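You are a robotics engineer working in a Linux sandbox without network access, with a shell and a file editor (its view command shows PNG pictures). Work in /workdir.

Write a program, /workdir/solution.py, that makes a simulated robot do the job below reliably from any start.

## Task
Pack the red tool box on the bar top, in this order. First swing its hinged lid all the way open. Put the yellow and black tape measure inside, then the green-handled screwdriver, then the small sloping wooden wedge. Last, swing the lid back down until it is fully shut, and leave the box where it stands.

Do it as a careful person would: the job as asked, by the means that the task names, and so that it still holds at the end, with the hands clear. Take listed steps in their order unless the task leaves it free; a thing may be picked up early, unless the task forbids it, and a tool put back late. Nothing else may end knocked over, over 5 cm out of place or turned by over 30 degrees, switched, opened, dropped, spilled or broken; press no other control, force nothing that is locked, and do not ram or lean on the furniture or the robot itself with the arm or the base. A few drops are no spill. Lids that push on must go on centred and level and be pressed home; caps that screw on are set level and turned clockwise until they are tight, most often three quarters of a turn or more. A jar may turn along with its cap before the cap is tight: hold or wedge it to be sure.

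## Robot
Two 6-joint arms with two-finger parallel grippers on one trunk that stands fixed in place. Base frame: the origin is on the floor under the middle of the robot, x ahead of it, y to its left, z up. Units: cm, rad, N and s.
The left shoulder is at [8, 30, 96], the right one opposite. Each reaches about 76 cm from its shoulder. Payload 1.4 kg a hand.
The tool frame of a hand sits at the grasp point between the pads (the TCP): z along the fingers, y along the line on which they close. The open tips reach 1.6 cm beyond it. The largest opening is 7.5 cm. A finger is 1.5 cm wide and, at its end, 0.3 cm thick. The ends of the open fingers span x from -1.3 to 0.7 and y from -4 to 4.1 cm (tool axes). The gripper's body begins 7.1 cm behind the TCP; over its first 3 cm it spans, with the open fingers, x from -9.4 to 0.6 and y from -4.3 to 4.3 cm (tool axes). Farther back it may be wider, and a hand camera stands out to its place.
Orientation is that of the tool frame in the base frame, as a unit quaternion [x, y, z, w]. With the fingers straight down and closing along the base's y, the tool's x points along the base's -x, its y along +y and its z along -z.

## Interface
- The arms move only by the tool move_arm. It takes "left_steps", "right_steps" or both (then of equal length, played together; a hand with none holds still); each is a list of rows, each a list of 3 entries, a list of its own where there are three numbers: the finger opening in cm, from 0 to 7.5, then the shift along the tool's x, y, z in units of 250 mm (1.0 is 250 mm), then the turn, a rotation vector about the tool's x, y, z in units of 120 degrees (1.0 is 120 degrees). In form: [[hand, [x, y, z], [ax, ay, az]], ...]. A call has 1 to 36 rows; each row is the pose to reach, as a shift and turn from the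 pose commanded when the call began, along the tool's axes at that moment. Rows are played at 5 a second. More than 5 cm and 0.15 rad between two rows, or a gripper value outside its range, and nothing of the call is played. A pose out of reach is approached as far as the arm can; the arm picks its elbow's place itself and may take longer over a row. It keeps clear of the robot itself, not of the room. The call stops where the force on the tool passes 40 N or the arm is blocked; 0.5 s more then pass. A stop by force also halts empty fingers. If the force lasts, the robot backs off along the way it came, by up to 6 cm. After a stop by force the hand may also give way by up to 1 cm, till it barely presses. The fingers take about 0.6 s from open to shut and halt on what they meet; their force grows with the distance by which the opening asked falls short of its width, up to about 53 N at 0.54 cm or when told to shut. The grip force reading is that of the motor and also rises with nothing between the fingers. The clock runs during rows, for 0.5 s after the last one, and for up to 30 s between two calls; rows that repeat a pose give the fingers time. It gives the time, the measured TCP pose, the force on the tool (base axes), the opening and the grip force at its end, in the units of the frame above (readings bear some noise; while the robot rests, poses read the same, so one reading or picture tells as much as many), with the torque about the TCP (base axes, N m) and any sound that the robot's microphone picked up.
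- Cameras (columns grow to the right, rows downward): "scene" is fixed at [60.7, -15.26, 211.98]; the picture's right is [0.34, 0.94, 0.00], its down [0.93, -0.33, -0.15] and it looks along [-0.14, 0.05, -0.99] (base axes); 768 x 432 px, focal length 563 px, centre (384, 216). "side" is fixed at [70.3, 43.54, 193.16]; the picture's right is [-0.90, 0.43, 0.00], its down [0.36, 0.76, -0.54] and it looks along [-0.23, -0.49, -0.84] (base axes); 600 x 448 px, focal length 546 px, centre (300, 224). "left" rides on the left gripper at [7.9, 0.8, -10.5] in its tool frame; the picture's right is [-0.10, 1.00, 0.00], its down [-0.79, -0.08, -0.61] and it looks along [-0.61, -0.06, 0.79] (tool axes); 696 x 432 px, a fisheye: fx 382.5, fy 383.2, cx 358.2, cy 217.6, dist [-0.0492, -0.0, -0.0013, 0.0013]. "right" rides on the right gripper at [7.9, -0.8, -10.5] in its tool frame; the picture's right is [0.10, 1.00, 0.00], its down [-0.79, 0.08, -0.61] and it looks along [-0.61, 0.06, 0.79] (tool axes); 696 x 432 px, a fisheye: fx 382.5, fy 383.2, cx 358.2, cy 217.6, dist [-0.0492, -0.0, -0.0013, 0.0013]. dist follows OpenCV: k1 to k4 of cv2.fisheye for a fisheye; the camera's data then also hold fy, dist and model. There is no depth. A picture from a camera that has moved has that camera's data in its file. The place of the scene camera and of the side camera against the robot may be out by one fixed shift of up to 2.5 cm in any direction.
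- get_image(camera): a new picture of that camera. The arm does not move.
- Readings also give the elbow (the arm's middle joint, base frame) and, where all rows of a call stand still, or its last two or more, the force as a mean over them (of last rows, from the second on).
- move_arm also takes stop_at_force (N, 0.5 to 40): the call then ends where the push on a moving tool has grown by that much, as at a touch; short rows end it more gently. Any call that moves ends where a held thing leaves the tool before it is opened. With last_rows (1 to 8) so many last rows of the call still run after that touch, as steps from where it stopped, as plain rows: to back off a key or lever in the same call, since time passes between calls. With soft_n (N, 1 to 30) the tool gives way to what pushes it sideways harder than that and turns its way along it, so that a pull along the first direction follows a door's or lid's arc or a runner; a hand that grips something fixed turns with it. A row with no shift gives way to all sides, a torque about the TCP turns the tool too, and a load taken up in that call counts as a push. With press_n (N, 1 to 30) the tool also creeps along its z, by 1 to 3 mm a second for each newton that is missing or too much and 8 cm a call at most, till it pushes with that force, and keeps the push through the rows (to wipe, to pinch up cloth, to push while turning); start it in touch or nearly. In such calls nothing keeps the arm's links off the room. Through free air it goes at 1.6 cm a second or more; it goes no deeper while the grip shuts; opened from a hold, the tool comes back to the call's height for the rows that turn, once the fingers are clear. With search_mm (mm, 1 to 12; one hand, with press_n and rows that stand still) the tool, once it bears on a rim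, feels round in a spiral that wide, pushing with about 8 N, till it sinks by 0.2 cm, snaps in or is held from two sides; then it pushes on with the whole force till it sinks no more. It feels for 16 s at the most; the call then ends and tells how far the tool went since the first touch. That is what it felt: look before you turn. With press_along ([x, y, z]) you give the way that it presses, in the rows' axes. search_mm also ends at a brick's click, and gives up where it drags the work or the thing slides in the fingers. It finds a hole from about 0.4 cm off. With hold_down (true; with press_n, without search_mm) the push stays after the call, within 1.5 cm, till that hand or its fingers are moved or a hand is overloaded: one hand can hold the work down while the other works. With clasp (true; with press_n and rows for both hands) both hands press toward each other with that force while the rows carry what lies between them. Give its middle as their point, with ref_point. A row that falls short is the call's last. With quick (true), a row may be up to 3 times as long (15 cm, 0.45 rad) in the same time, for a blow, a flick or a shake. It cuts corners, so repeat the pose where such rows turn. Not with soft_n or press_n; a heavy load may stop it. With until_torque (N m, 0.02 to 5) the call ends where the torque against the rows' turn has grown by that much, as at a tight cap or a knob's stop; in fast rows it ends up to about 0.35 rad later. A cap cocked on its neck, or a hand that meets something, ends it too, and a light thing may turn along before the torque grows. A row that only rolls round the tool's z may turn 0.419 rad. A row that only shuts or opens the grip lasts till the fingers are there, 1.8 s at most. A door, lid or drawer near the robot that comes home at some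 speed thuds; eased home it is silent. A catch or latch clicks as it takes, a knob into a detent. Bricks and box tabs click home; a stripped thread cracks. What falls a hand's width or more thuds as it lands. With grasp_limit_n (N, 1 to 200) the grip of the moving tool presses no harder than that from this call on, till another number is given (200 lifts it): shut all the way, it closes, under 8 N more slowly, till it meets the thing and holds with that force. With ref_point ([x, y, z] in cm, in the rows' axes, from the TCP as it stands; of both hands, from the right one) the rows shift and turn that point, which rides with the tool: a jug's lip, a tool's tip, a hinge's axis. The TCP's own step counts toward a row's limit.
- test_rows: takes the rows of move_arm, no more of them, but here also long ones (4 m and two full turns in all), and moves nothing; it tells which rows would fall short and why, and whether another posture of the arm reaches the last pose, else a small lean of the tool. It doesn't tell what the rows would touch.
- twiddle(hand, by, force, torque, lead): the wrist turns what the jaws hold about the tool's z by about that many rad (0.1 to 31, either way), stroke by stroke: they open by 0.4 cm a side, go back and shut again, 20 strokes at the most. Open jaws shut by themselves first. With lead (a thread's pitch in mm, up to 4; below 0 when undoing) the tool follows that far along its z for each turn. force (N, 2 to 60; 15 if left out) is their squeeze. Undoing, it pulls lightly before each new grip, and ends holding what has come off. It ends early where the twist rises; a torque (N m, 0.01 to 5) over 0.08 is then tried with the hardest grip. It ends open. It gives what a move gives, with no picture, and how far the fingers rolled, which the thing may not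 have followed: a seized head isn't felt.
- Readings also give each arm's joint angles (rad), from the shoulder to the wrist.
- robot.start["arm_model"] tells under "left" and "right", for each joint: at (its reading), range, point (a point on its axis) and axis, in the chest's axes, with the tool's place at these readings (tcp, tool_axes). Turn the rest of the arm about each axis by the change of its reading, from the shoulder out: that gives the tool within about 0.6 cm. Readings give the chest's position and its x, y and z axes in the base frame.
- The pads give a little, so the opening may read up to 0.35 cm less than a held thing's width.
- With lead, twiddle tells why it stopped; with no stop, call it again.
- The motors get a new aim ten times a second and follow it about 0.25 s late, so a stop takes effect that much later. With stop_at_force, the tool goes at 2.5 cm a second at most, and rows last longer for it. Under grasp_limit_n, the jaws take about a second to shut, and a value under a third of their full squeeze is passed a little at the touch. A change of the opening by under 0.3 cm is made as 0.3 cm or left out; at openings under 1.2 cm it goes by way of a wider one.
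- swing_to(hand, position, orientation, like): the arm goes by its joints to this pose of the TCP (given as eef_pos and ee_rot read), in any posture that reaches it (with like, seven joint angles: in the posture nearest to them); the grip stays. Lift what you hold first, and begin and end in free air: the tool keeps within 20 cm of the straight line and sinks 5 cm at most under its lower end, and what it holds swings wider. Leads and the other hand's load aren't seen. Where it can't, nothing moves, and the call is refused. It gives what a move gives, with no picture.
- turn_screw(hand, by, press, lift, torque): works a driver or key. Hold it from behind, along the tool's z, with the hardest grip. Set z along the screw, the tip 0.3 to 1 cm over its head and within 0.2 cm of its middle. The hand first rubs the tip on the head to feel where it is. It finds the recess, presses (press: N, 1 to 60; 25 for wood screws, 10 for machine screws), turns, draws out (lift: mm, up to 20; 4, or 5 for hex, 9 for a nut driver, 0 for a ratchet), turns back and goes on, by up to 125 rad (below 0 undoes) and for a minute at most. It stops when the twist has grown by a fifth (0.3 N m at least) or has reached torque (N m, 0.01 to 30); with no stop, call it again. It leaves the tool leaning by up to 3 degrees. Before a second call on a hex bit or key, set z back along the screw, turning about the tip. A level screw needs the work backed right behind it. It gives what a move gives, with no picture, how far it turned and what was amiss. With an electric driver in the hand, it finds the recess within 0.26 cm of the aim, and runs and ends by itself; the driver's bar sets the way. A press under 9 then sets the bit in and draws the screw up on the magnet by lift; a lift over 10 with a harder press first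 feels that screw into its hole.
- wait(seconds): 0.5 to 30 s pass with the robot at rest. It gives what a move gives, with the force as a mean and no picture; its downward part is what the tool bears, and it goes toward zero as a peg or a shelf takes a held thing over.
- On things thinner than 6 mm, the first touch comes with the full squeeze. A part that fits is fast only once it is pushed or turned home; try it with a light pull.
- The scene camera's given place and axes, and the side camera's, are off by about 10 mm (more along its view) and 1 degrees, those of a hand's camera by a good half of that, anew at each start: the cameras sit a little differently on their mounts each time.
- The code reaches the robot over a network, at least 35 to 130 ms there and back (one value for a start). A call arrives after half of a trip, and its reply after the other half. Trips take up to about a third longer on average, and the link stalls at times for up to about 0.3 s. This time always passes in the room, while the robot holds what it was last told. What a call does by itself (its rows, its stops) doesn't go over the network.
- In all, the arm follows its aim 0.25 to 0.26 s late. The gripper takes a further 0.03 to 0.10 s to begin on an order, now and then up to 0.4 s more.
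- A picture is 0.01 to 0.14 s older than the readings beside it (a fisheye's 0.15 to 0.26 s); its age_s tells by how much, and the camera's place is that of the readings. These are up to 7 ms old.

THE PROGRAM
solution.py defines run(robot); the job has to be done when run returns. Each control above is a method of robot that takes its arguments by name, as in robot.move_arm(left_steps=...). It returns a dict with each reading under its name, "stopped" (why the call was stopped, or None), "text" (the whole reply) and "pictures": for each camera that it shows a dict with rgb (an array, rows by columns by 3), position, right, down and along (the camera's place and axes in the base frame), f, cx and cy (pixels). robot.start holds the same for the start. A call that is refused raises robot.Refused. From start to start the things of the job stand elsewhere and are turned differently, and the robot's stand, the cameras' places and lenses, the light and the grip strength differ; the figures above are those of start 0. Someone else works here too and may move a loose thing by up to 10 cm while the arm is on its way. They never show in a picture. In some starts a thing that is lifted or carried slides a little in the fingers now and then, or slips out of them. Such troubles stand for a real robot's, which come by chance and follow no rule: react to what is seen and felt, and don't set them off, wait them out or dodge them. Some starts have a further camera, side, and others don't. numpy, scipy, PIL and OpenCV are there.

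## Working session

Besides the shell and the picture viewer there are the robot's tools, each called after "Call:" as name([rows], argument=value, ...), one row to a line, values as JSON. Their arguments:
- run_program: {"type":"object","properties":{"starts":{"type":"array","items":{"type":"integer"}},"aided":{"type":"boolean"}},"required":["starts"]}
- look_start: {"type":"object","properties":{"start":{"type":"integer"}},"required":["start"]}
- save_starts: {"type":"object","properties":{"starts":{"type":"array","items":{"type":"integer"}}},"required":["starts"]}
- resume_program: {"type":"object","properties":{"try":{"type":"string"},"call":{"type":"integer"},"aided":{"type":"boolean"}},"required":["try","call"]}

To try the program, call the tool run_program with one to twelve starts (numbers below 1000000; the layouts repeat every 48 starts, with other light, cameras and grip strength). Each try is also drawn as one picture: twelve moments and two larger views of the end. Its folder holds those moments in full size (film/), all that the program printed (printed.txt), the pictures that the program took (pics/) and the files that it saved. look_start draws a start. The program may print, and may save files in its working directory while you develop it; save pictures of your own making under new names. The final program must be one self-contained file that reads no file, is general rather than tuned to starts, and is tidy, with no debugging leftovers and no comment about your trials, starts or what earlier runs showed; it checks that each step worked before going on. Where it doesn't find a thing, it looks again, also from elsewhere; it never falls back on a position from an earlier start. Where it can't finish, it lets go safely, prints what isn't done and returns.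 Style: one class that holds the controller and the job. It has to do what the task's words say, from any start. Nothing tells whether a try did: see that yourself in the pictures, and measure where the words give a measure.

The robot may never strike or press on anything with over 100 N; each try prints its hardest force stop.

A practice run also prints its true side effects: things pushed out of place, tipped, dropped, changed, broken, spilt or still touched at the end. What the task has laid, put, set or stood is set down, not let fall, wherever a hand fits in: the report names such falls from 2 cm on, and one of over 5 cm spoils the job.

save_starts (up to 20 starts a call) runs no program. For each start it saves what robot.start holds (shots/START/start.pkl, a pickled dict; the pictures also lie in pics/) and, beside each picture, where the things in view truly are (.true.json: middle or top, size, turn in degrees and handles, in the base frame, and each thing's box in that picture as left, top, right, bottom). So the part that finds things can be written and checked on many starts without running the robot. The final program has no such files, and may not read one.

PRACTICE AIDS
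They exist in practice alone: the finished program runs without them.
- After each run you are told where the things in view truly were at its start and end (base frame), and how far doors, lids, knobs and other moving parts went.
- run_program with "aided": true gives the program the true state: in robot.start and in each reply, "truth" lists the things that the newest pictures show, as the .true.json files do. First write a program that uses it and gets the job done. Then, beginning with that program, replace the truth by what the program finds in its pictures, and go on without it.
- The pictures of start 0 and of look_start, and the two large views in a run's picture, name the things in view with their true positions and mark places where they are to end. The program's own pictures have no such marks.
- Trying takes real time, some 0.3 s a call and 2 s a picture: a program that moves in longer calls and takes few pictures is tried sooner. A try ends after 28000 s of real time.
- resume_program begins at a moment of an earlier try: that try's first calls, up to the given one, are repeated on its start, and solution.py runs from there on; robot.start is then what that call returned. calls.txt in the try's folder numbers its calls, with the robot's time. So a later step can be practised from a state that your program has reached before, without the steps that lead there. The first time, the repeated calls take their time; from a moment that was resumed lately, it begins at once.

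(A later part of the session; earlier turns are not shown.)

```bash
cd /workdir && cat src/e_survey.py src/h_job.py
```

```text
    # ------------------------------------------------------------ getting to know the place

    def survey(self):
        """Finds the box and the things, and learns how the arms and cameras truly stand."""
        for arm in self.arms:
            self.restart(arm)
            self.slide(arm, shift(0, 0, max(0, TOP + 10 - self.tool(arm)[2, 3])) @ self.tool(arm), 3)
        for heading, tilt in ((35, 42), (15, 42), (35, 54)):
            for arm in self.arms:
                self.travel(arm, self.joints(arm, shift(28, -31 * arm.side, 111) @ aim(heading * arm.side, tilt)))
                arm.views.append(self.look(arm))
            fixed = list(self.fixed_views())
            if self.find_box(self.left.views + self.right.views + fixed):
                break
        else:
            raise RuntimeError("the box wasn't found")
        self.calibrate()
        for arm in self.arms:
            self.park(arm)
            arm.views.append(self.look(arm))
            for thing in self.things:
                self.sight(arm.views[-1], thing)
        for count in (2, 3, 2, 2):
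            for arm in self.arms:
                self.circle_box(arm, count)
            if min(self.calibrate()) > 5:
                break
        if min(self.calibrate()) < 4:
            raise RuntimeError("the box wasn't seen clearly")
        self.home = self.box
        for name, view in zip(self.fixed, fixed):
            match = self.match_box(view, self.box, 0, 2.5, 0.02)
            self.fixed[name] = self.box @ inv(match.box) @ view.camera if match.score > 0.6 else None

    def circle_box(self, arm, count):
        """Takes pictures of the box from postures that differ from the earlier ones."""
        points = carry(self.box, grid((-20, -7, 7, 20), (-10, 10), (0, 17)))
        q, _, seen = self.viewpoints(arm, points, 45, 5.5, 15)
        tried = [view.q for view in arm.views]
        for _ in range(count if len(q) else 0):
            novelty = norm((q[:, None] - tried) * [2, 1, 1, 1, 1, 0.6], axis=-1).min(1)
            tried.append(q[(seen.mean(1) + 0.35 * np.minimum(novelty, 1.5)).argmax()])
            if self.travel(arm, tried[-1], 5):
                arm.views.append(self.look(arm))
        self.park(arm)

    def inspect(self, arm, points, reach, steep):
        """A view of points from about that far, if it can be with no part of the box in between; or None."""
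        q, cameras, seen = self.viewpoints(arm, points, reach, 4, steep)
        if not len(q):
            return None
        sightlines = np.linspace(cameras[:, :3, 3], points[-1], 20)[:-2]
        gaps = np.min([distance(sightlines, pose, half)
                       for name, pose, half in self.blocks(arm) if name in ("box", "lid")], (0, 1))
        merit = seen.mean(1) - 0.05 * norm(q - arm.goal, axis=1) - (gaps < 1)
        return self.look(arm) if self.travel(arm, q[merit.argmax()]) else None

    def check_box(self):
        """Measures the box's pose and the lid's angle afresh; what surprises is looked at once more."""
        for arm in self.arms * 3:
            box, lid = self.box, self.lid
            points = carry(box, np.vstack([grid((-20, 0, 20), (-10, 10), (0, RIM)),
                                           carry(swung(lid), grid((-20, 20, 0), (-10, 12), (15,)))]))
            view = self.inspect(arm, points, self.random.uniform(42, 55), 10)
            found = view and self.follow_box(view, (1, 35, 70, FULLY_OPEN), (0.7, 5))
            self.park(arm)
            if found and abs(self.lid - lid) < 6 and norm((self.box - box)[:3, 3]) < 2.5:
                return
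        raise RuntimeError("the box wasn't seen")

    def search(self, thing):
        """Views in which to look for a thing, from the nearest at hand to a sweep over the top."""
        known = self.box[:3, 3] if thing.pose is None else thing.pose[:3, 3]
        arms = sorted(self.arms, key=lambda arm: arm.side * known[1])
        yield self.look(arms[0])
        for arm in arms:
            self.park(arm)
            yield self.look(arm)
        yield from self.fixed_views()
        spots = [known, *carry(self.box, [(-10, 0, 0), (10, 0, 0)]),
                 *grid((self.edge() + 10, self.edge() + 28), known[1] + np.array([-15, 15, -40, 40]), (TOP,))]
        for spot in spots:
            for arm in sorted(self.arms, key=lambda arm: arm.side * spot[1]):
                view = self.inspect(arm, [*spot[:2], TOP + 2] + grid((-7, 7, 0), (-7, 7, 0), (0,)), 30, 30)
                if view:
                    yield view
                    self.park(arm)
        yield from self.fixed_views()

    def locate(self, thing):
        """Finds a thing, and notes whether it is in the box."""
        over_box = thing.carried and (abs(carry(inv(self.box), thing.pose[:3, 3])[:2]) < [28, 18]).all()
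        for view in self.search(thing):
            if self.sight(view, thing):
                thing.packed = self.inside(thing.pose)
                return
            if over_box and self.shows_inside(view, thing):
                thing.packed = True
                return
        thing.packed = over_box and self.inside(thing.pose)
        if not thing.packed:
            raise RuntimeError(f"the {thing.name} wasn't found")
        print(f"The {thing.name} left the hand over the box, but doesn't show in it.")

    # ------------------------------------------------------------ handling the things

    def confirm(self, arm, thing):
        """Looks at a thing again; tells whether it is still about where it was taken to be."""
        before = thing.pose
        return any(self.sight(self.look(arm), thing) for _ in range(2)) and apart(thing, before, thing.pose) < 3

    def drag(self, arm, thing, drag):
        """Draws a thing over the top with the fingertips pressed on it."""
        start, move = inv(thing.pose) @ drag.starts[0], drag.moves[0]
        self.grip(arm, drag.opening)
        if self.travel(arm, self.joints(arm, shift(0, 0, 4) @ thing.pose @ start)) and self.confirm(arm, thing):
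            start = thing.pose @ start
            self.slide(arm, shift(0, 0, 1.5) @ start)
            self.settle(arm, 0.3)
            if self.slide(arm, start, 0.7, [0, 0, -PRESS]):
                self.slide(arm, move @ start, 0.9, PRESS * (0.5 * unit(move[:3, 3]) - [0, 0, 1]))
                thing.pose = move @ thing.pose
            self.rise(arm, 5, np.zeros(3))
        self.grip(arm, WIDE)

    def pick(self, arm, thing, hold):
        """Takes a thing off the top, aiming by the hand's camera; tells whether the hand has it."""
        grasp, over = inv(thing.pose) @ hold.tools[0], hold.over[0]
        play = min((hold.opening - hold.width) / 5, 0.3)
        self.grip(arm, hold.opening)
        if not (self.travel(arm, self.joints(arm, thing.pose @ grasp @ shift(0, 0, -over - 2)))
                and self.confirm(arm, thing)):
            return False
        for _ in range(4):
            self.slide(arm, thing.pose @ grasp @ shift(0, 0, -over))
            self.settle(arm, [0.25, play, 0.25], 8)
            if not self.confirm(arm, thing):
                return False
            if abs((inv(self.tool(arm)) @ thing.pose @ grasp)[1, 3]) < 1.2 * play:
                break
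        target = thing.pose @ grasp
        if all(self.slide(arm, pose, 0.9) and norm((self.tool(arm) - pose)[:3, 3]) < 0.9
               for pose in (target @ shift(0, 0, -max(over - 2.5, 0)), target)):
            self.settle(arm, [0.4, 1, 0.2], 2)
            if abs(target[2, 1]) > 0.08:     # a rolled hand sinks deeper as its lower finger comes in
                self.grip(arm, (hold.width + hold.parting) / 2)
                self.settle(arm, [0.25, 1, 0.2], 1)
            self.grip(arm, 0)
            if abs(arm.width - hold.width) < 0.9:
                arm.held, thing.in_hand, thing.carried = thing, hold.holds[0], True
                if self.rise(arm, 5, [0, 0, thing.weight]) and self.holds(arm):
                    return True
        self.release(arm, hold.opening)
        self.slide(arm, target @ shift(0, 0, -over - 2))
        return False

    @staticmethod
    def holds(arm):
        """Whether the shut fingers still have something between them."""
        return arm.width > 1

    def release(self, arm, opening):
        """Opens the hand; what it held is then taken to be where it was held."""
        arm.force = np.zeros(3)
        if arm.held:
            arm.held.pose, arm.held = self.tool(arm) @ arm.held.in_hand, None
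        self.grip(arm, opening, gently=True)

    def put(self, arm, opening, spot, extra=None):
        """Sets what the hand holds down in the box, or at a spot on the top; tells whether it has left the hand."""
        thing = arm.held
        for _ in range(4):
            tools = self.landings(arm, thing, thing.in_hand[None], opening, 24, spot, extra).tools
            shafts = (self.shaft(arm, tool, 6 if spot is not None else RIM + 2.5, opening) for tool in tools[:6])
            path = next((shaft for shaft in shafts
                         if shaft is not None and self.travel(arm, shaft[-1], 3) or not self.holds(arm)), None)
            if self.holds(arm) and path is not None and self.lower(arm, path):
                self.let_go(arm, path, opening)
                thing.packed = spot is None
                return True
            if not self.holds(arm):
                self.release(arm, WIDE)
                thing.pose = level(thing.pose) @ shift(0, 0, -lowest(np.eye(4), thing))
                print(f"The {thing.name} slipped out of the hand.")
                return True
        return False

    def lower(self, arm, path):
        """Goes down a shaft until what the hand holds rests; comes back up if something is in the way."""
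        self.settle(arm, 0.4, 2)
        if self.play(arm, path[:1:-1], 1.3, rest=2) and self.holds(arm):
            self.settle(arm, 0.3, 3)
            self.slide(arm, shift(0, 0, -0.2) @ self.tool(arm, path[0]), 0.7, np.zeros(3))
            return True
        self.play(arm, path[np.argmin(norm(path - arm.q, axis=1)):], 1.3, rest=2)
        return False

    def let_go(self, arm, path, opening):
        """Opens the hand at the foot of a shaft and comes up.

        What barely fits between the fingers may jam and come along, so they feel for it once they should be over it."""
        thing, width = arm.held, arm.width
        self.release(arm, opening)
        top = carry(thing.pose, thing.corners)[:, 2].max() - TOP
        over = min((self.room(arm, path)[1] < top + 0.3).sum(), len(path) - 1)
        for roll in (0.1, -0.1, 0.15) if opening == WIDE else ():
            self.play(arm, path[1:over + 1], 1.3, rest=2)
            self.grip(arm, width - 1.5)
            if arm.width < width - 0.8:
                self.play(arm, path[over:], 1.3, rest=2)
                return
            self.play(arm, path[over::-1], 1.0)
            self.grip(arm, WIDE)
            for angle in (roll, -roll / 3, 0):
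                self.slide(arm, self.tool(arm, path[0]) @ turn(2, angle))
        self.play(arm, path, 1.3, rest=2)

    def pack(self, thing):
        """Moves a thing, in as many stages and attempts as it takes, until it is seen in the box."""
        tried, before = [], None
        for _ in range(18):
            self.locate(thing)
            if thing.packed:
                return
            if before is None or apart(thing, before, thing.pose) > 3:
                tried, before = [], thing.pose
            if len(tried) > 1:
                self.check_box()
                self.check_place()
            move = self.plan(thing, tried)
            tried.append(move.kind)
            self.park(self.left if move.arm is self.right else self.right)
            if move.hold is None:
                self.drag(move.arm, thing, move.drag)
                continue
            origin, foresight = level(thing.pose), self.foresight(thing) if move.spot is None else None
            if not self.pick(move.arm, thing, move.hold):
                continue
            if not (self.put(move.arm, move.hold.parting, move.spot, foresight)
                    or self.put(move.arm, move.hold.parting, origin)):
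                raise RuntimeError(f"no place was found for the {thing.name}")
        raise RuntimeError(f"the {thing.name} couldn't be brought into the box")

    # ------------------------------------------------------------ the job

    def clear(self):
        """Opens both hands, low over the top if they hold something, and draws them back."""
        for arm in self.arms:
            if arm.held:
                while (lowest(self.tool(arm) @ arm.held.in_hand, arm.held) > TOP + 1
                       and self.room(arm, arm.q[None])[0] > 1):
                    if not self.slide(arm, shift(0, 0, -1) @ self.tool(arm, arm.goal)):
                        break
                self.release(arm, WIDE)
                self.slide(arm, shift(0, 0, 6) @ self.tool(arm, arm.goal))
            self.park(arm)

    def check_place(self):
        """Makes sure that the box stands where it stood."""
        if norm((self.box - self.home)[:2, 3]) > 4:
            raise RuntimeError("the box was moved")

    def run(self):
        """Does the steps in their order, and prints how far it got."""
        steps = [("open the lid", lambda: (self.survey(), self.open_lid()))]
        steps += [(f"put in the {thing.name}", lambda thing=thing: self.pack(thing)) for thing in self.things]
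        steps += [("shut the lid", self.shut_lid), ("leave the box where it stands", self.check_place)]
        try:
            while steps:
                steps[0][1]()
                self.clear()
                steps.pop(0)
            print("Done: the box is packed and shut.")
        except (RuntimeError, ValueError, self.robot.Refused) as trouble:
            self.clear()
            print(f"Not done, as {trouble}:", ", ".join(name for name, _ in steps))


def run(robot):
    Packer(robot).run()
```

```bash
cd /workdir && sed -n 150,256p runs/035_start351111/trace.txt | cut -c1-220; ls runs/035_start351111/pics | head -80; cat src/d_see.py
```

```text
[ 71  178.3]   < check_box -> None box [63.73 15.19 89.35] 30.0 lid 105.7 
[ 71  178.3] < open_lid -> None  (5s cpu)
[ 71  178.3] > clear()
[ 71  178.3] < clear -> None  
[ 71  178.3] > pack(tape measure)
[ 71  178.3]   > locate(tape measure)
[ 72  178.3]     picture 21 left
[ 72  178.3]     = sight(view, tape measure) -> False  (5s cpu)
[ 73  178.3]     picture 22 left
[ 73  178.3]     = sight(view, tape measure) -> False  (6s cpu)
[ 74  178.3]     picture 23 right
[ 74  178.3]     = sight(view, tape measure) -> False  
[ 75  178.3]     picture 24 scene
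[ 75  178.3]     = sight(view, tape measure) -> True <[57.61 42.89 91.87] z[ 0. -0.  1.]> yaw -120 
[ 75  178.3]   < locate -> None <[57.61 42.89 91.87] z[ 0. -0.  1.]> yaw -120 (12s cpu)
[ 75  178.3]   > plan(tape measure, [])
[ 75  178.3]     = landings(left, tape measure, arr(22, 4, 4), 7.50, 5) -> n=110 [0.09 0.13 0.18]  (5s cpu)
[ 75  178.3]     = landings(right, tape measure, arr(22, 4, 4), 7.50, 5) -> n=110 [ 9.98 11.08 12.21]  (5s cpu)
[ 75  178.3]   < plan -> move(left direct cost 3.0)  (10s cpu)
[ 75  178.3]   = landings(left, screwdriver, arr(20, 4, 4), 3.90, 6) -> n=120 [0.13 0.25 0.25]  (6s cpu)
[ 75  178.3]   = landings(right, screwdriver, arr(20, 4, 4), 3.90, 6) -> n=120 [6.4  7.56 7.76]  (4s cpu)
[ 75  178.3]   = landings(left, wedge, arr(20, 4, 4), 4.90, 6) -> n=120 [0.14 0.22 0.34]  (5s cpu)
[ 75  178.3]   = landings(right, wedge, arr(20, 4, 4), 4.90, 6) -> n=120 [12.76 13.14 15.91]  (4s cpu)
[ 75  178.3]   > pick(left, tape measure, n=1 [0.19])
[ 76  221.2]       . left 4 w 7.50 F [-0.3 -1.  -1.5] pos [ 29.05  34.24 110.95]
[ 76  221.2]     = grip(left, 7.50) -> None miss [ 0.05 -0.17  0.07  0.   -0.01  0.  ] w 7.50 
[ 77  224.5]       . left 13 w 7.50 F [-7.6 -0.4 -2. ] pos [55.9  38.79 98.16]
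[ 77  224.5]     = travel(left, [-0.12  0.86  0.6   1.36  1.94  0.83]) -> True miss [ 0.05  0.09  0.14 -0.01  0.01  0.  ] w 7.50 
[ 78  224.5]       picture 25 left
[ 78  224.5]       = sight(view, tape measure) -> False <[57.61 42.89 91.87] z[ 0. -0.  1.]> yaw -120 (10s cpu)
[ 79  224.5]       picture 26 left
[ 79  224.5]       = sight(view, tape measure) -> False <[57.61 42.89 91.87] z[ 0. -0.  1.]> yaw -120 (10s cpu)
[ 79  224.5]     = confirm(left, tape measure) -> False  (21s cpu)
[ 79  224.5]   < pick -> False  (21s cpu)
[ 79  224.5]   > locate(tape measure)
[ 80  224.5]     picture 27 left
[ 80  224.5]     = sight(view, tape measure) -> False <[57.61 42.89 91.87] z[ 0. -0.  1.]> yaw -120 (10s cpu)
[ 81  259.3]       . left 13 w 7.50 F [ 2.5 -0.1  2.6] pos [ 29.    33.91 110.89]
[ 81  259.3]     = travel(left, [-0.24 -0.26  1.53  1.42  1.41 -0.24]) -> True miss [ 0.    0.16 -0.03  0.    0.01 -0.  ] w 7.50 
[ 82  259.3]     picture 28 left
[ 82  259.3]     = sight(view, tape measure) -> False <[57.61 42.89 91.87] z[ 0. -0.  1.]> yaw -120 (11s cpu)
[ 83  259.3]     picture 29 right
[ 83  259.3]     = sight(view, tape measure) -> False <[57.61 42.89 91.87] z[ 0. -0.  1.]> yaw -120 
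[ 84  259.3]     picture 30 scene
[ 84  259.3]     = sight(view, tape measure) -> True <[57.46 43.1  91.96] z[ 0. -0.  1.]> yaw -125 
[ 84  259.3]   < locate -> None <[57.46 43.1  91.96] z[ 0. -0.  1.]> yaw -125 (22s cpu)
[ 84  259.3]   > plan(tape measure, [('direct', 'left')])
[ 84  259.3]     = landings(left, tape measure, arr(22, 4, 4), 7.50, 5) -> n=110 [0.06 0.16 0.16]  (6s cpu)
[ 84  259.3]     = landings(right, tape measure, arr(22, 4, 4), 7.50, 5) -> n=110 [ 8.54 10.25 12.89]  (5s cpu)
[ 84  259.3]   < plan -> move(left stage<[50.77 59.54 89.5 ] z[0. 0. 1.]> cost 3.1)  (21s cpu)
[ 84  259.3]   > pick(left, tape measure, n=1 [0.17])
[ 85  294.1]       . left 4 w 7.50 F [ 1.3 -0.2  0.9] pos [ 28.92  33.94 110.82]
[ 85  294.1]     = grip(left, 7.50) -> None miss [-0.15  0.11 -0.05  0.    0.    0.  ] w 7.50 
[ 86  297.3]       . left 13 w 7.50 F [-6.9 -0.4 -3. ] pos [55.66 39.51 98.13]
[ 86  297.3]     = travel(left, [-0.14  0.84  0.63  1.33  1.88  0.74]) -> True miss [ 0.04  0.03 -0.06 -0.   -0.    0.  ] w 7.50 
[ 87  297.3]       picture 31 left
[ 87  297.3]       = sight(view, tape measure) -> False <[57.46 43.1  91.96] z[ 0. -0.  1.]> yaw -125 (12s cpu)
[ 88  297.3]       picture 32 left
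[ 88  297.3]       = sight(view, tape measure) -> False <[57.46 43.1  91.96] z[ 0. -0.  1.]> yaw -125 (10s cpu)
[ 88  297.3]     = confirm(left, tape measure) -> False  (22s cpu)
[ 88  297.3]   < pick -> False  (23s cpu)
[ 88  297.3]   > locate(tape measure)
[ 89  297.3]     picture 33 left
[ 89  297.3]     = sight(view, tape measure) -> False <[57.46 43.1  91.96] z[ 0. -0.  1.]> yaw -125 (10s cpu)
[ 90  333.5]       . left 13 w 7.50 F [ 1.6 -0.6  2.2] pos [ 29.03  34.   110.94]
[ 90  333.5]     = travel(left, [-0.24 -0.26  1.53  1.42  1.41 -0.24]) -> True miss [-0.03  0.09  0.03  0.    0.    0.  ] w 7.50 
[ 91  333.5]     picture 34 left
[ 91  333.5]     = sight(view, tape measure) -> False <[57.46 43.1  91.96] z[ 0. -0.  1.]> yaw -125 (9s cpu)
[ 92  333.5]     picture 35 right
[ 92  333.5]     = sight(view, tape measure) -> False <[57.46 43.1  91.96] z[ 0. -0.  1.]> yaw -125 
[ 93  333.5]     picture 36 scene
[ 93  333.5]     = sight(view, tape measure) -> True <[58.61 42.   91.16] z[ 0. -0.  1.]> yaw -121 
[ 93  333.5]   < locate -> None <[58.61 42.   91.16] z[ 0. -0.  1.]> yaw -121 (21s cpu)
[ 93  333.5]   > check_box()
[ 93  333.5]     > inspect(left, arr(18, 3), 44.33, 10)
[ 94  347.1]         . left 9 w 7.50 F [ 1.3 -1.1  2.4] pos [ 30.39  27.56 115.61]
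[ 94  347.1]       = travel(left, [-0.36 -0.35  1.6   1.28  0.79 -0.2 ]) -> True miss [-0.08 -0.01  0.22  0.    0.   -0.01] w 7.50 
[ 95  347.1]       picture 37 left
[ 95  347.1]     < inspect -> view  
[ 95  347.1]     = follow_box(view, (1, 35, 70, 105), (0.7, 5)) -> True box [63.89 15.5  89.72] 30.0 lid 106.1 
[ 96  350.4]       . left 9 w 7.50 F [-2.5 -0.9 -3.8] pos [ 29.12  34.13 110.7 ]
[ 96  350.4]     = travel(left, [-0.24 -0.26  1.53  1.42  1.41 -0.24]) -> True miss [ 0.   -0.08 -0.2   0.   -0.01 -0.  ] w 7.50 
[ 96  350.4]   < check_box -> None box [63.89 15.5  89.72] 30.0 lid 106.1 
[ 96  350.4]   > plan(tape measure, [('direct', 'left'), ('relay', 'left')])
[ 96  350.4]     = landings(left, tape measure, arr(22, 4, 4), 7.50, 5) -> n=110 [0.16 0.25 0.28]  (5s cpu)
[ 96  350.4]     = landings(right, tape measure, arr(22, 4, 4), 7.50, 5) -> n=110 [ 8.44  9.12 10.66]  (4s cpu)
[ 96  350.4]   < plan -> move(left drag0[-7.38  5.24] cost 4.4)  (30s cpu)
[ 96  350.4]   > drag(left, tape measure, n=1 [1.27])
[ 97  382.0]       . left 4 w 4.30 F [ 0.1 -1.2 -2.4] pos [ 29.15  34.13 110.71]
[ 97  382.0]     = grip(left, 4.26) -> None miss [-0.   -0.07 -0.2  -0.   -0.01 -0.  ] w 4.30 
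[ 98  385.3]       . left 13 w 4.30 F [-5.7 -0.6 -0.9] pos [58.27 40.54 98.88]
[ 98  385.3]     = travel(left, [-0.2   0.74  0.84  1.01  1.6   0.09]) -> True miss [ 0.08 -0.    0.18  0.    0.   -0.  ] w 4.30 
[ 99  385.3]       picture 38 left
[ 99  385.3]       = sight(view, tape measure) -> True <[57.3  48.02 91.76] z[-0. -0.  1.]> yaw -120 (2s cpu)
[ 99  385.3]     = confirm(left, tape measure) -> False  (2s cpu)
[100  390.2]       . left 4 w 7.50 F [ 0.2 -0.4  0.4] pos [58.23 40.6  98.91]
[100  390.2]     = grip(left, 7.50) -> None miss [ 0.08 -0.    0.18  0.    0.   -0.  ] w 7.50 
[100  390.2]   < drag -> None  (2s cpu)
[100  390.2]   > locate(tape measure)
[101  390.2]     picture 39 left
[101  390.2]     = sight(view, tape measure) -> True <[57.26 48.01 91.79] z[-0.  0.  1.]> yaw -121 
[101  390.2]   < locate -> None <[57.26 48.01 91.79] z[-0.  0.  1.]> yaw -121 
[101  390.2]   > plan(tape measure, [])
[101  390.2]     = landings(left, tape measure, arr(22, 4, 4), 7.50, 5) -> n=110 [0.09 0.15 0.16]  (4s cpu)
[101  390.2]     = landings(right, tape measure, arr(22, 4, 4), 7.50, 5) -> n=110 [12.3  16.05 16.87]  (4s cpu)
[101  390.2]   < plan -> move(left direct cost 2.6)  (8s cpu)
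[101  390.2]   = landings(left, screwdriver, arr(20, 4, 4), 3.90, 6) -> n=120 [0.23 0.24 0.31]  (5s cpu)
000_left.json
000_left.png
000_right.json
000_right.png
000_scene.json
000_scene.png
000_side.json
000_side.png
007_left.json
007_left.png
010_right.json
010_right.png
011_scene.json
011_scene.png
012_side.json
012_side.png
015_left.json
015_left.png
018_right.json
018_right.png
021_left.json
021_left.png
024_left.json
024_left.png
028_right.json
028_right.png
031_right.json
031_right.png
035_left.json
035_left.png
037_left.json
037_left.png
040_left.json
040_left.png
044_right.json
044_right.png
047_right.json
047_right.png
050_right.json
050_right.png
055_left.json
055_left.png
066_right.json
066_right.png
069_right.json
069_right.png
084_right.json
084_right.png
090_left.json
090_left.png
092_left.json
092_left.png
093_left.json
093_left.png
095_right.json
095_right.png
096_scene.json
096_scene.png
100_left.json
100_left.png
101_left.json
101_left.png
103_left.json
103_left.png
106_left.json
106_left.png
107_right.json
107_right.png
108_scene.json
108_scene.png
112_left.json
112_left.png
113_left.json
113_left.png
114_left.json
114_left.png
117_left.json
117_left.png
118_right.json
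118_right.png
    # ------------------------------------------------------------ seeing

    def look(self, arm):
        """A new view from a hand's camera."""
        return self.view(self.robot.get_image(camera=arm.name)["pictures"][arm.name], arm)

    def view(self, picture, arm=None, camera=None, q=None):
        """A picture with its colours, its camera's pose and the pixels that show nothing of the room."""
        view = Record(picture=picture, arm=arm, masks=colours(picture), hidden=np.ones(picture["rgb"].shape[:2], bool),
                      camera=camera_pose(picture) if camera is None else camera, box_parts=None)
        view.hidden[4:-4, 4:-4] = False
        if arm:
            view.q = arm.q if q is None else q
            view.camera, view.hidden = self.tool(arm, view.q) @ arm.mount, swell(self.blind(arm), 7)
            if arm.width > WIDE - 0.05 and not arm.held:
                grey = cv2.GaussianBlur(picture["rgb"].astype("f4").mean(2), (0, 0), 0.8)
                arm.brightest = np.maximum(arm.brightest, grey)
        return view

    def fixed_views(self):
        """New views from the cameras that stand in the room."""
        for name, camera in self.fixed.items():
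            yield self.view(self.robot.get_image(camera=name)["pictures"][name], camera=camera)

    @staticmethod
    def spot(view, mask, height):
        """Where the ray through the middle of a mask comes down to a height."""
        ray = view.camera[:3, :3] @ rays(view.picture, np.argwhere(mask).mean(0)[::-1])
        return view.camera[:3, 3] + ray * (height - view.camera[2, 3]) / min(ray[2], -1e-3)

    @staticmethod
    def box_parts(view):
        """The borders of lid and body that a view shows."""
        if view.box_parts is None:
            lid = filled(np.any([np.zeros_like(view.hidden)] + blobs(view.masks.lid, 400), 0))
            dark = opened(view.masks.dark, 5)
            dark = np.any([lid] + [blob for blob in blobs(dark | lid, 400) if (blob & lid).any()], 0)
            view.lid = lid & ~view.hidden
            view.box_parts = [([LID], outline(view.picture, lid, view.hidden)),
                              ([BODY], outline(view.picture, dark, view.hidden | swell(lid, 4), 400))]
        return view.box_parts

    def match_box(self, view, box, lid, loose, tilt=0.007):
        """Fits box and lid to a view, from a guess that may be off by about loose cm and tilt rad."""
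        def place(values):
            body = inv(view.camera) @ box @ twist(values[..., :6])
            return [body @ swung(lid + values[..., 6]), body]

        parts = self.box_parts(view)
        spread = np.array([loose, loose, 60 * tilt, tilt, tilt, 0.03 * loose, 0.01 if lid == 0 else 5])
        values = fit(place, spread, parts, 15 + 5 * loose, 16)[0]
        poses = place(values)
        drawn = paint(view.picture, LID, poses[0]) & ~view.hidden
        cover = (drawn & view.lid).sum() / (drawn.sum() + (view.lid & ~drawn & swell(drawn, 30)).sum() + 1)
        counts, angle = [len(border.rays) for _, border in parts], lid + values[6]
        sound = counts[0] > 40 and (abs(values) < 4 * spread).all() and -2.5 < angle < FULLY_OPEN + 4
        return Record(box=box @ twist(values[:6]), lid=angle, cover=cover,
                      score=sound * agreement(parts[:1], poses, 2.5),
                      support=sound * cover ** 4 * agreement(parts, poses, 2.5) * sum(counts))

    def find_box(self, views):
        """Searches views for the shut box, whose lip is on the side toward the robot; tells whether they agree."""
        guesses = []
        for view in views:
            for blob in blobs(view.masks.lid, 1500)[:1]:
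                start = level(shift(self.spot(view, blob, TOP + 15)))
                found = [self.match_box(view, start @ turn(2, yaw), 0, 8, 0.03) for yaw in np.arange(0.2, np.pi, 0.4)]
                guesses += [level(match.box) for match in sorted(found, key=lambda match: -match.support)[:2]]
        most = 0
        for box in guesses:
            found = [self.match_box(view, box, 0, 2.5, 0.035) for view in views]
            good = [match.box for match in found if match.score > 0.5]
            if len(good) > 1 and sum(match.support for match in found) > most:
                most, self.box = sum(match.support for match in found), level(np.mean(good, 0))
        if most and self.box[0, 1] > 0:
            self.box = self.box @ turn(2, np.pi)
        return most > 0

    def follow_box(self, view, lids=(), looses=(0.7,)):
        """Corrects the box's pose and the lid's angle by a view; tells whether it showed them.

        The lid may also be about at one of the angles given, and the box off by about so many cm."""
        best = max((self.match_box(view, level(self.box), lid, loose) for lid in (self.lid, *lids) for loose in looses),
                   key=lambda match: match.support * match.score * (1.3 if abs(match.lid - self.lid) < 8 else 1))
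        found = best.score > 0.35 and best.cover > 0.8
        if found:
            self.box, self.lid = best.box, best.lid
        return found

    def bearing(self, view):
        """A camera's pose in the frame of the shut box, with the root of its firmness; None if it isn't clear."""
        start, parts, found = inv(view.camera) @ self.box, self.box_parts(view), []
        askew = [(np.r_[0, 0, 0, way, 0], 30) for way in grid((-0.05, 0.05), (-0.05, 0.05))]
        for first, coarse in [(np.zeros(6), 12)] + askew:
            values, firmness = fit(lambda values: [twist(values) @ start] * 2, [2, 2, 2, 0.06, 0.06, 0.06],
                                   parts, coarse, 20, first)
            pose = twist(values) @ start
            found.append((agreement(parts, [pose] * 2, 1.5), pose, firmness))
        _, pose, firmness = max(found, key=lambda entry: entry[0])
        if agreement(parts[:1], [pose]) < 0.5 or len(parts[0][1].rays) < 50:
            return None
        spread = inv(firmness + np.diag([0.01] * 3 + [10] * 3)) + np.diag([0.07] * 3 + [0.003] * 3) ** 2
        return Record(q=view.q, camera=inv(pose), root=np.linalg.cholesky(inv(spread)).T)

    def calibrate(self):
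        """Fits the box's pose and each arm's joint offsets, base shift and camera mount to the views of the box.

        The open fingers stay dark in all of a hand's pictures; their tips show how its camera sits."""
        corners = np.array([[0.55, -WIDE / 2, TIP], [0.55, WIDE / 2, TIP]])
        tips = [fingertips(arm.brightest, project(arm.lens, carry(inv(arm.stated_mount), corners)))
                for arm in self.arms]
        spread = np.r_[0.02, 0.02, 0.02, 0.04, 0.04, 0.08, 0.8, 0.8, 1.0, [0.5] * 3, [0.013] * 3]
        box = self.box = level(self.box)
        bearings = [list(filter(None, [self.bearing(self.view(view.picture, arm, q=view.q)) for view in arm.views]))
                    for arm in self.arms]

        def errors(values):
            self.box = shift(*values[:2], 0) @ box @ turn(2, values[2])
            found = [values[:3] / [20, 20, 1]]
            for arm, own, pixels, views in zip(self.arms, values[3:].reshape(2, -1), tips, bearings):
                arm.offsets, arm.base, arm.mount = own[:6], own[6:9], arm.stated_mount @ twist(own[9:])
                drawn = project(arm.lens, carry(inv(arm.mount), corners))
                found += [own / spread, np.nan_to_num(pixels - drawn).ravel() / 0.4]
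                if views:
                    cameras = self.tool(arm, np.array([seen.q for seen in views])) @ arm.mount
                    misses = untwist(inv(cameras) @ self.box @ [seen.camera for seen in views])
                    found += [seen.root @ miss for seen, miss in zip(views, misses)]
            return np.concatenate(found)

        scales = np.r_[1, 1, 0.03, spread, spread]
        errors(least_squares(errors, 0 * scales, loss="soft_l1", f_scale=2, x_scale=scales).x)
        return [len(views) for views in bearings]

    def evidence(self, view, thing, blob, far):
        """What a view shows of a thing about a blob of its colour so far away: rays with their colours, and borders."""
        around = swell(blob, int(5 * view.picture["f"] / far)) & ~view.hidden
        pixels = self.random.permutation(np.argwhere(around))[:6000]
        border = outline(view.picture, blob, view.hidden)
        found = Record(rays=rays(view.picture, pixels[:, ::-1]), bright=blob[tuple(pixels.T)],
                       parts=[(thing.bright, border)])
        found.box = np.max([nearness(CUBE, inv(view.camera) @ pose @ np.diag([*half, 1]), found.rays)
                            for name, pose, half in self.blocks(self.left) if name in ("box", "lid")], 0)
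        lines = cv2.morphologyEx(view.picture["rgb"][..., 0], cv2.MORPH_BLACKHAT, np.ones((15, 15))) > 35
        found.lines = np.where(view.hidden | swell(blob, 3), 0, swell(lines, 2) - 0.5)
        if thing.dark:
            around &= ~swell(paint(view.picture, BODY, inv(view.camera) @ self.box), 8)
            whole = ~swell(~swell(view.masks.dark & ~view.hidden | blob, 2), 2)
            whole = np.any([blob] + [part for part in blobs(whole & swell(around, 4), 80) if (part & blob).any()], 0)
            found.plain, found.whole = around[tuple(pixels.T)], whole[tuple(pixels.T)]
            found.parts += [(thing.dark[1:], Record(rays=border.rays, normals=-border.normals, focal=border.focal)),
                            (thing.dark[:1] + thing.bright[1:], outline(view.picture, whole, swell(~around, 2)))]
        return found

    @staticmethod
    def overlap(thing, poses, found, count=None):
        """How well a thing at a stack of poses in the camera's frame covers its colours on so many rays (0 to 1)."""
        bright, dark = [np.max([nearness(body, poses, found.rays[:count]) for body in bodies], 0) if bodies else 0
                        for bodies in (thing.bright, thing.dark)]
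        pairs = [(bright > np.maximum(dark, found.box[:count]), found.bright[:count], 2)]
        if thing.dark:
            pairs.append((bright + dark > 0, found.whole[:count], found.plain[:count]))
        both, either = [sum((join(drawn, seen) * weight).sum(-1) for drawn, seen, weight in pairs)
                        for join in (np.logical_and, np.logical_or)]
        return both / (either + 1)

    def match_thing(self, view, thing, found, pivot, body, samples, spread):
        """Lays a thing on the evidence by moving the pivot in which it has a pose; gives its pose and a score."""
        matches = []
        pivot = inv(view.camera) @ pivot
        for rough in climb(self.random, lambda values: -self.overlap(thing, pivot @ twist(values) @ body, found, 800),
                           samples, spread * (spread > 0.15), 10, brood=8)[0]:
            frame = pivot @ twist(rough)
            fine = fit(lambda values: [frame @ twist(values) @ body] * 3, spread, found.parts, 7, 9)[0]
            pose = frame @ twist(fine) @ body
            shown = paint(view.picture, thing.bright[0], pose, 100)
            shown = (shown[100:-100, 100:-100] & ~view.hidden).sum() / (shown.sum() + 1)
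            score = 0.7 * self.overlap(thing, pose, found) + 0.3 * agreement(found.parts[-1:], [pose], 1.5)
            if thing.spike is not None:
                score += 0.2 * sample(found.lines, project(view.picture, carry(pose, thing.spike))).mean()
            matches.append((view.camera @ pose, score - 0.4 * short(shown, 0.9)))
        return max(matches, key=lambda match: match[1])

    def match_near(self, view, thing, mask, pose):
        """Fits a thing at rest to that part of a view where it is expected; gives its pose and a score."""
        far = norm((pose - view.camera)[:3, 3])
        expected = paint(view.picture, solid(thing.corners), inv(view.camera) @ pose)
        near = swell(expected, int(2 * view.picture["f"] / far))
        if (mask & near).sum() < 60:
            return pose, 0
        view, pivot = Record(**{**vars(view), "hidden": view.hidden | ~near}), shift(pose[:3, 3])
        body = min((level(pose @ inv(rest)) @ rest for rest in thing.rests),
                   key=lambda upright: norm((upright - pose)[2, :3]))
        body[:3, 3] = 0
        return self.match_thing(view, thing, self.evidence(view, thing, mask & near, far), pivot, body,
                                np.outer([0, -0.2, 0.2], np.eye(6)[5]), np.array([1, 1, 0.4, 0.012, 0.012, 0.16]))

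    def match_anywhere(self, view, thing, mask, rest):
        """Fits a thing that lies in a given way to each likely patch of its colour; gives poses and scores."""
        middle = thing.bright[0].corners.mean(0)
        for blob in blobs(swell(mask, 5 if thing.dark else 1), 80):
            spot = self.spot(view, blob & mask, TOP + carry(rest, middle)[2] - lowest(rest, thing))
            far = norm(spot - view.camera[:3, 3])
            if (0.1 < (blob & mask).sum() * (far / view.picture["f"]) ** 2 / thing.area < 1.7
                    and self.edge() - 5 < spot[0] < 100 and abs(spot[1]) < 90):
                pose, score = self.match_thing(view, thing, self.evidence(view, thing, blob & mask, far), shift(spot),
                                               rest @ shift(-middle), np.outer(np.arange(8) * np.pi / 4, np.eye(6)[5]),
                                               np.array([1.5, 1.5, 0.5, 0.012, 0.012, 0.35]))
                known, leeway = (self.box, 45) if thing.pose is None else (thing.pose, 12)
                yield pose, (score - 0.004 * short(leeway, norm((pose - known)[:2, 3]))
                             - 0.05 * (rest is not thing.rests[0]) - 0.1 * short(1.2, abs(lowest(pose, thing) - TOP)))

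    def sight(self, view, thing):
        """Corrects the pose of a thing at rest by a view; tells whether it showed.  What is expected passes sooner."""
        mask = getattr(view.masks, thing.colour) & ~view.hidden
        mask = mask if thing.dark else filled(opened(mask, 3))
        matches = [(thing.pose, 0, 0)]
        for quarter in range(0 if thing.pose is None else 4 if thing.dark else 1):
            guess = thing.pose @ turn(2, quarter * np.pi / 2)
            pose, score = self.match_near(view, thing, mask, guess)
            if apart(thing, guess, pose) > 1:
                pose, score = self.match_near(view, thing, mask, pose)
            trust = np.interp(apart(thing, guess, pose), (1.5, 4), (0.22, 0))
            matches.append((pose, score - 0.05 * (quarter > 0), trust))
            if not 0.3 < score < thing.pass_mark:
                break
        for rest, margin in zip(thing.rests, (0.15, 0.03, 0.03, 0.03, 0.03)):
            if max(score + trust for _, score, trust in matches) < thing.pass_mark + margin:
                matches += [(pose, score, 0) for pose, score in self.match_anywhere(view, thing, mask, rest)]
        passed = [(pose, score + trust / 3) for pose, score, trust in matches if score + trust > thing.pass_mark]
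        if passed:
            thing.pose = max(passed, key=lambda match: match[1])[0]
        return bool(passed)

    def shows_inside(self, view, thing):
        """Whether a thing's colour shows through the mouth of the box."""
        mouth = paint(view.picture, MOUTH, inv(view.camera) @ self.box) & ~view.hidden
        for blob in blobs(opened(getattr(view.masks, thing.colour) & mouth, 3), 40)[:1]:
            spot = self.spot(view, blob, TOP + 3)
            return blob.sum() * (norm(spot - view.camera[:3, 3]) / view.picture["f"]) ** 2 > 0.15 * thing.area
        return False

    def inside(self, pose):
        """Whether a thing with this pose is in the box."""
        return bool((abs(carry(inv(self.box), pose[:3, 3])) < [19.5, 10, RIM - 2]).all())
```

```bash
cd /workdir && python - <<'E'
import cv2,numpy as np
d='runs/035_start351111/pics/'
ims=[cv2.imread(d+n) for n in ('096_scene.png','100_left.png','106_left.png','112_left.png')]
ims=[cv2.resize(i,(696,432)) for i in ims]
cv2.imwrite('dev/c.jpg',np.vstack([np.hstack(ims[:2]),np.hstack(ims[2:])]))
E
ls runs/035_start351111/pics | sed -n 80,130p | tr '\n' ' '; cat dev/rl.py
```

```text
118_right.png 120_scene.json 120_scene.png 122_left.json 122_left.png 127_left.json 127_left.png 129_left.json 129_left.png 133_left.json 133_left.png 135_left.json 135_left.png 149_left.json 149_left.png 152_left.json 152_left.png 153_right.json 153_right.png 154_scene.json 154_scene.png 155_side.json 155_side.png 156_right.json 156_right.png 160_right.json 160_right.png 163_right.json 163_right.png 175_right.json 175_right.png 181_left.json 181_left.png 183_left.json 183_left.png 198_left.json 198_left.png 201_left.json 201_left.png 205_left.json 205_left.png 207_left.json 207_left.png 221_left.json 221_left.png 224_left.json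 224_left.png 225_right.json 225_right.png 227_left.json 227_left.png """replay helpers for logs written by z_debug"""
from off import *
class Rob:
    Refused=type('Refused',(Exception,),{})
    def __init__(s,start): s.start=start
def runlog(tag):
    f=(glob.glob('/workdir/runs/%s/log.pkl'%tag) or sorted(glob.glob('/workdir/runs/%s*/log.pkl'%tag)))[-1];d=pickle.load(open(f,'rb'))
    for e in d['log']: e['p']['rgb']=cv2.imdecode(e['p']['rgb'],1)
    return d
def restore(d,i):
    P=Packer(Rob(d['start']));s=d['log'][i]['state'];P.box,P.lid,P.fixed=s['box'],s['lid'],dict(s['fixed'])
    for t in P.things: vars(t).update(s['things'][t.name])
    for a in P.arms:
        vars(a).update(s['arms'][a.name]);a.held=next((t for t in P.things if t.name==a.held),None)
    return P
def viewof(d,i,P=None):
    P=P or restore(d,i);e=d['log'][i];arm={'left':P.left,'right':P.right}.get(e['cam'])
    return P,P.view(e['p'],arm,camera=None if arm else P.fixed.get(e['cam']))
```

View /workdir/dev/c.jpg

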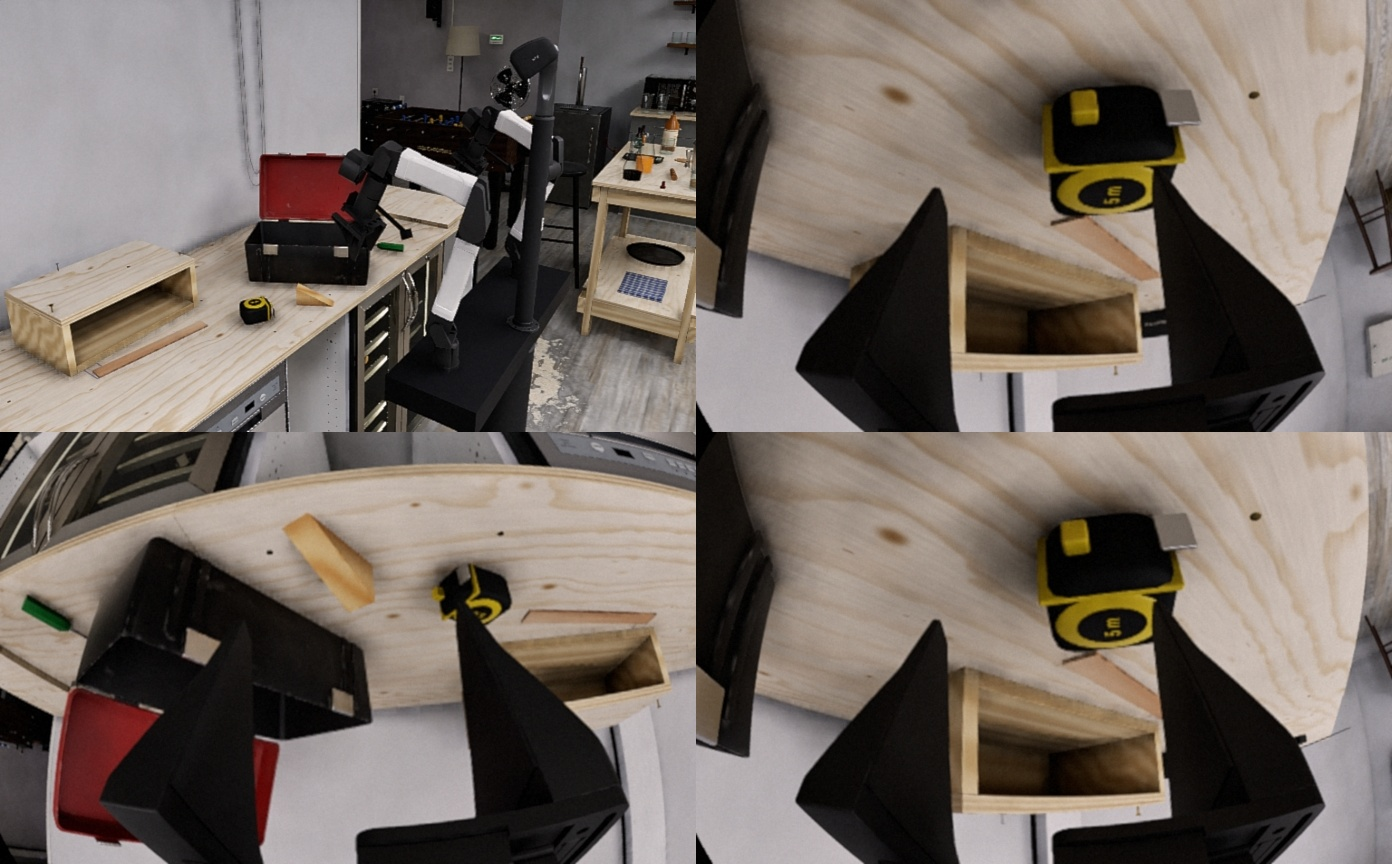

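```bash
cd /workdir && cat src/b_model.py | sed -n 1,200p; cat src/a3_colour.py
```

```text
# ---------------------------------------------------------------- the box and the things


def rounded(length, width, radius, height):
    """Points round a rectangle of these half sizes with round corners."""
    arc = np.linspace(0, np.pi / 2, 5)
    corner = np.c_[length - radius * (1 - np.cos(arc)), width - radius * (1 - np.sin(arc)), np.full(5, height)]
    return np.vstack([corner * signs for signs in grid((1, -1), (1, -1), (1,))])


def turned(count, *rings):
    """Points on circles about the z axis, each given as radius and height."""
    arc = np.linspace(0, 2 * np.pi, count, endpoint=False)
    return np.array([(radius * np.cos(a), radius * np.sin(a), height) for radius, height in rings for a in arc])


def beads(points, radius):
    """Balls of one radius about points."""
    return np.c_[points, np.full(len(points), radius)]


TOP = 89.5                       # height of the bar top
FLOOR = 0.4                      # of the box's floor over it
RIM = 12.4
HINGE = np.array([0, -10.6, RIM])
AJAR, FULLY_OPEN = 16, 105       # degrees; when it is ajar, one hand passes the lid to the other
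PRESS = 5                        # N with which the fingertips bear on a thing to drag it
LID_MOMENT, LID_BALANCE = 72, 67     # N cm of its weight about the hinge at most, and degrees at which it has none
LID = solid(np.vstack([rounded(20.3, 10.45, 1.65, 12.6)] + [
    rounded(20.3 - inset, 10.45 - inset, 1.65 - 0.6 * inset, 16.87 + 1.22 * np.sin(arc))
    for arc in np.linspace(0, np.pi / 2, 5) for inset in [0.29 + 1.76 * (1 - np.cos(arc))]]))
BODY = solid(np.vstack([rounded(20.25, 10.43, 1.6, RIM), rounded(19.56, 9.85, 1.6, 0.35),
                        rounded(19.16, 9.45, 1.2, 0)]))
PLAIN_GRASPS = grid(range(-55, 56, 11), (0, 1), (0,), (0,), (0,))
CUBE = solid(grid((-1, 1), (-1, 1), (-1, 1)))
MOUTH = solid(grid((-19, 19), (-9, 9), (RIM - 0.1, RIM)))
WALLS = [((0, 10.2, 6.2), (20.3, 0.7, 6.2)), ((0, -10, 6.2), (20.3, 0.5, 6.2)),
         ((19.7, 0, 6.2), (0.6, 10.4, 6.2)), ((-19.7, 0, 6.2), (0.6, 10.4, 6.2))]
LID_BLOCKS = [((0, 0.2, 15.3), (20.3, 10.7, 2.8)), ((0, 0, 19.6), (7.5, 1.5, 1.8))]
FINGER = [solid([(0.7, 0, 1.6), (0.7, 0.25, 1.6), (-0.3, 0, 1.6), (0.7, 0.75, -1), (-2, 0, -2), (0.7, 0, -3)]),
          solid([(0.7, 0, -1), (0.7, 0.75, -1), (-2, 0, -2), (0.7, 2.5, -5.2), (0.7, 2.5, -7), (0.7, 0, -7),
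                 (-9.4, 0, -6.5), (-9.4, 2, -6.5)])]


def swung(angle):
    """The lid's pose in the box frame when it is open by so many degrees."""
    return shift(HINGE) @ turn(0, radians(angle)) @ shift(-HINGE)


def new_thing(**facts):
    """A thing to pack, about its centre of mass.

    colour: the mask that shows it; area: the most cm2 of that colour that can show; pass_mark: the score of a good fit;
    bright and dark: its bodies of that colour, and black ones; spike: points along a thin part;
    corners, balls and blocks: its bulk; spare: blocks that the fingers keep off;
    rests: its ways to lie, the usual one first; tippy: the costs of setting it down tilted about x and y;
    grips: point, leeway along x, closing axis, width, and degrees by which the fingers may be askew."""
    return Record(**{"dark": [], "spike": None, "spare": [], **facts}, pose=None, carried=False, packed=False)


def new_tape():
    """The tape measure; the fingers spare its lock and its hook."""
    lobes = (1.95, 1.02, 2.28), (2.03, -1.39, 2.21), (-2.2, -1.81, 1.84), (-2.39, 1.99, 1.69)
    case = np.vstack([turned(16, (radius, -1.55), (radius, 1.55), (radius - 0.6, -2.2), (radius - 0.6, 2.2)) + [x, y, 0]
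                      for x, y, radius in lobes])
    return new_thing(
        name="tape measure", colour="yellow", area=32, pass_mark=0.67, weight=2.0, tippy=(2, 2), corners=case,
        bright=[solid(turned(24, (3.07, 2.24), (3.07, 2.27))), solid(grid((2.7, 3.08), (-3.6, 3.6), (-1.84, 2.26))),
                solid(grid((2.7, 3.08), (-3.6, 3.6), (2.07, 2.27))), solid(grid((4.1, 5.3), (0.7, 1.8), (-0.6, 0.6)))],
        dark=[solid(case), solid(turned(24, (1.92, 2.4), (1.92, 2.44)))],
        balls=beads(grid((-2.7, 0, 2.9), (-2.2, 0, 2.2), (-0.8, 0.8)), 1.4),
        blocks=[((0.1, 0, 0), (4.1, 3.6, 2.2))], spare=[((4.7, -1.2, 0), (0.6, 3.2, 0.8))],
        rests=[np.eye(4)] + [turn(axis, way * np.pi / 2) for axis in (0, 1) for way in (1, -1)],
        grips=[((0, 0, 0.4), 0.4, (0, 1, 0), 7.1, 0), ((0, 0, 0), 1, (0, 0, 1), 4.4, 10)])


def new_screwdriver():
    """The screwdriver, with its tip toward x."""
    handle = turned(12, (1.3, -7.5), (1.3, 0.9), (0.64, 2.55))[:, ::-1]
    return new_thing(
        name="screwdriver", colour="green", area=26, pass_mark=0.8, weight=0.9, tippy=(0.3, 1),
        corners=np.vstack([handle, turned(4, (0.3, 14.5))[:, ::-1]]),
        bright=[solid(handle)], spike=grid(np.linspace(3.5, 13, 12), (0,), (0,)),
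        balls=np.vstack([beads(grid((-6.3, -4, -1.7, 0.6), (0,), (0,)), 1.3),
                         beads(grid(np.arange(3.1, 15, 1.85), (0,), (0,)), 0.4)]),
        blocks=[((-2.5, 0, 0), (5, 1.3, 1.3)), ((8.5, 0, 0), (6, 0.3, 0.3))],
        rests=[np.eye(4)], grips=[((-2.7, 0, 0), 2.5, (0, 1, 0), 2.6, 34)])


def new_wedge():
    """The wedge, with its thick end toward x."""
    prism = np.array([(x, y, z) for x, z in ((-7.33, -1.67), (3.67, -1.67), (3.67, 3.33)) for y in (-1.8, 1.8)])
    profile = (-6.8, -1.2), (-3.4, -1.2), (0, -1.2), (3.2, -1.2), (3.2, 0.8), (3.2, 2.8), (0, 1.2), (-3.4, -0.4)
    slope = np.arctan2(5, 11)
    return new_thing(
        name="wedge", colour="wood", area=52, pass_mark=0.82, weight=0.6, tippy=(1.5, 1), corners=prism,
        bright=[solid(prism)], balls=beads([(x, y, z) for x, z in profile for y in (-1.3, 1.3)], 0.5),
        blocks=[((0.9, 0, 0.8), (2.8, 1.8, 2.5)), ((-4.6, 0, -0.5), (2.8, 1.8, 1.2))],
        rests=[np.eye(4), turn(0, np.pi / 2), turn(0, -np.pi / 2), turn(1, np.pi + slope), turn(1, np.pi / 2)],
        grips=[((0.6, 0, 0), 1, (0, 1, 0), 3.6, 16),
               ((0, 0, 0), 1, (-np.sin(slope / 2), 0, np.cos(slope / 2)), 3.2, 8)])


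def lowest(pose, thing):
    """The height of a thing's lowest point."""
    return (pose[..., 2, :3] @ thing.corners.T).min(-1) + pose[..., 2, 3]


def apart(thing, first, second):
    """The farthest that a point of a thing goes from one pose to another."""
    return norm(carry(first, thing.corners) - carry(second, thing.corners), axis=1).max()


def level(pose):
    """The upright pose on the bar top that is nearest to a pose."""
    return shift(*pose[:2, 3], TOP) @ turn(2, np.arctan2(pose[1, 0], pose[0, 0]))


def colours(picture):
    """Masks of the colours that tell the things apart, judged against the picture's pale parts."""
    image = cv2.GaussianBlur(picture["rgb"].astype("f4"), (0, 0), 0.7)
    some = image[::4, ::4].reshape(-1, 3)
    pale = np.median(np.vstack([some[some.min(1) > np.maximum(0.75 * some.max(1), 130)], [[210] * 3] * 200]), 0)
    red, green, blue = (image / pale).transpose(2, 0, 1)
    total = red + green + 0.2
    lid = red - green - 1.5 * np.maximum(green - blue, 0) - 0.5 * np.maximum(blue - green - 0.07, 0) > 0.12 * total
    return Record(lid=lid, dark=(np.maximum(red, green) < 0.42) & ~lid,
                  green=green - np.maximum(red, blue) > 0.09 * total,
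                  yellow=(green - blue > 0.2 * total) & (abs(red - green) < 0.38 * (green - blue)),
                  wood=(red - blue > 0.105 * total) & (red - green > 0.22 * (green - blue)) & ~lid & (red > 0.25))
```

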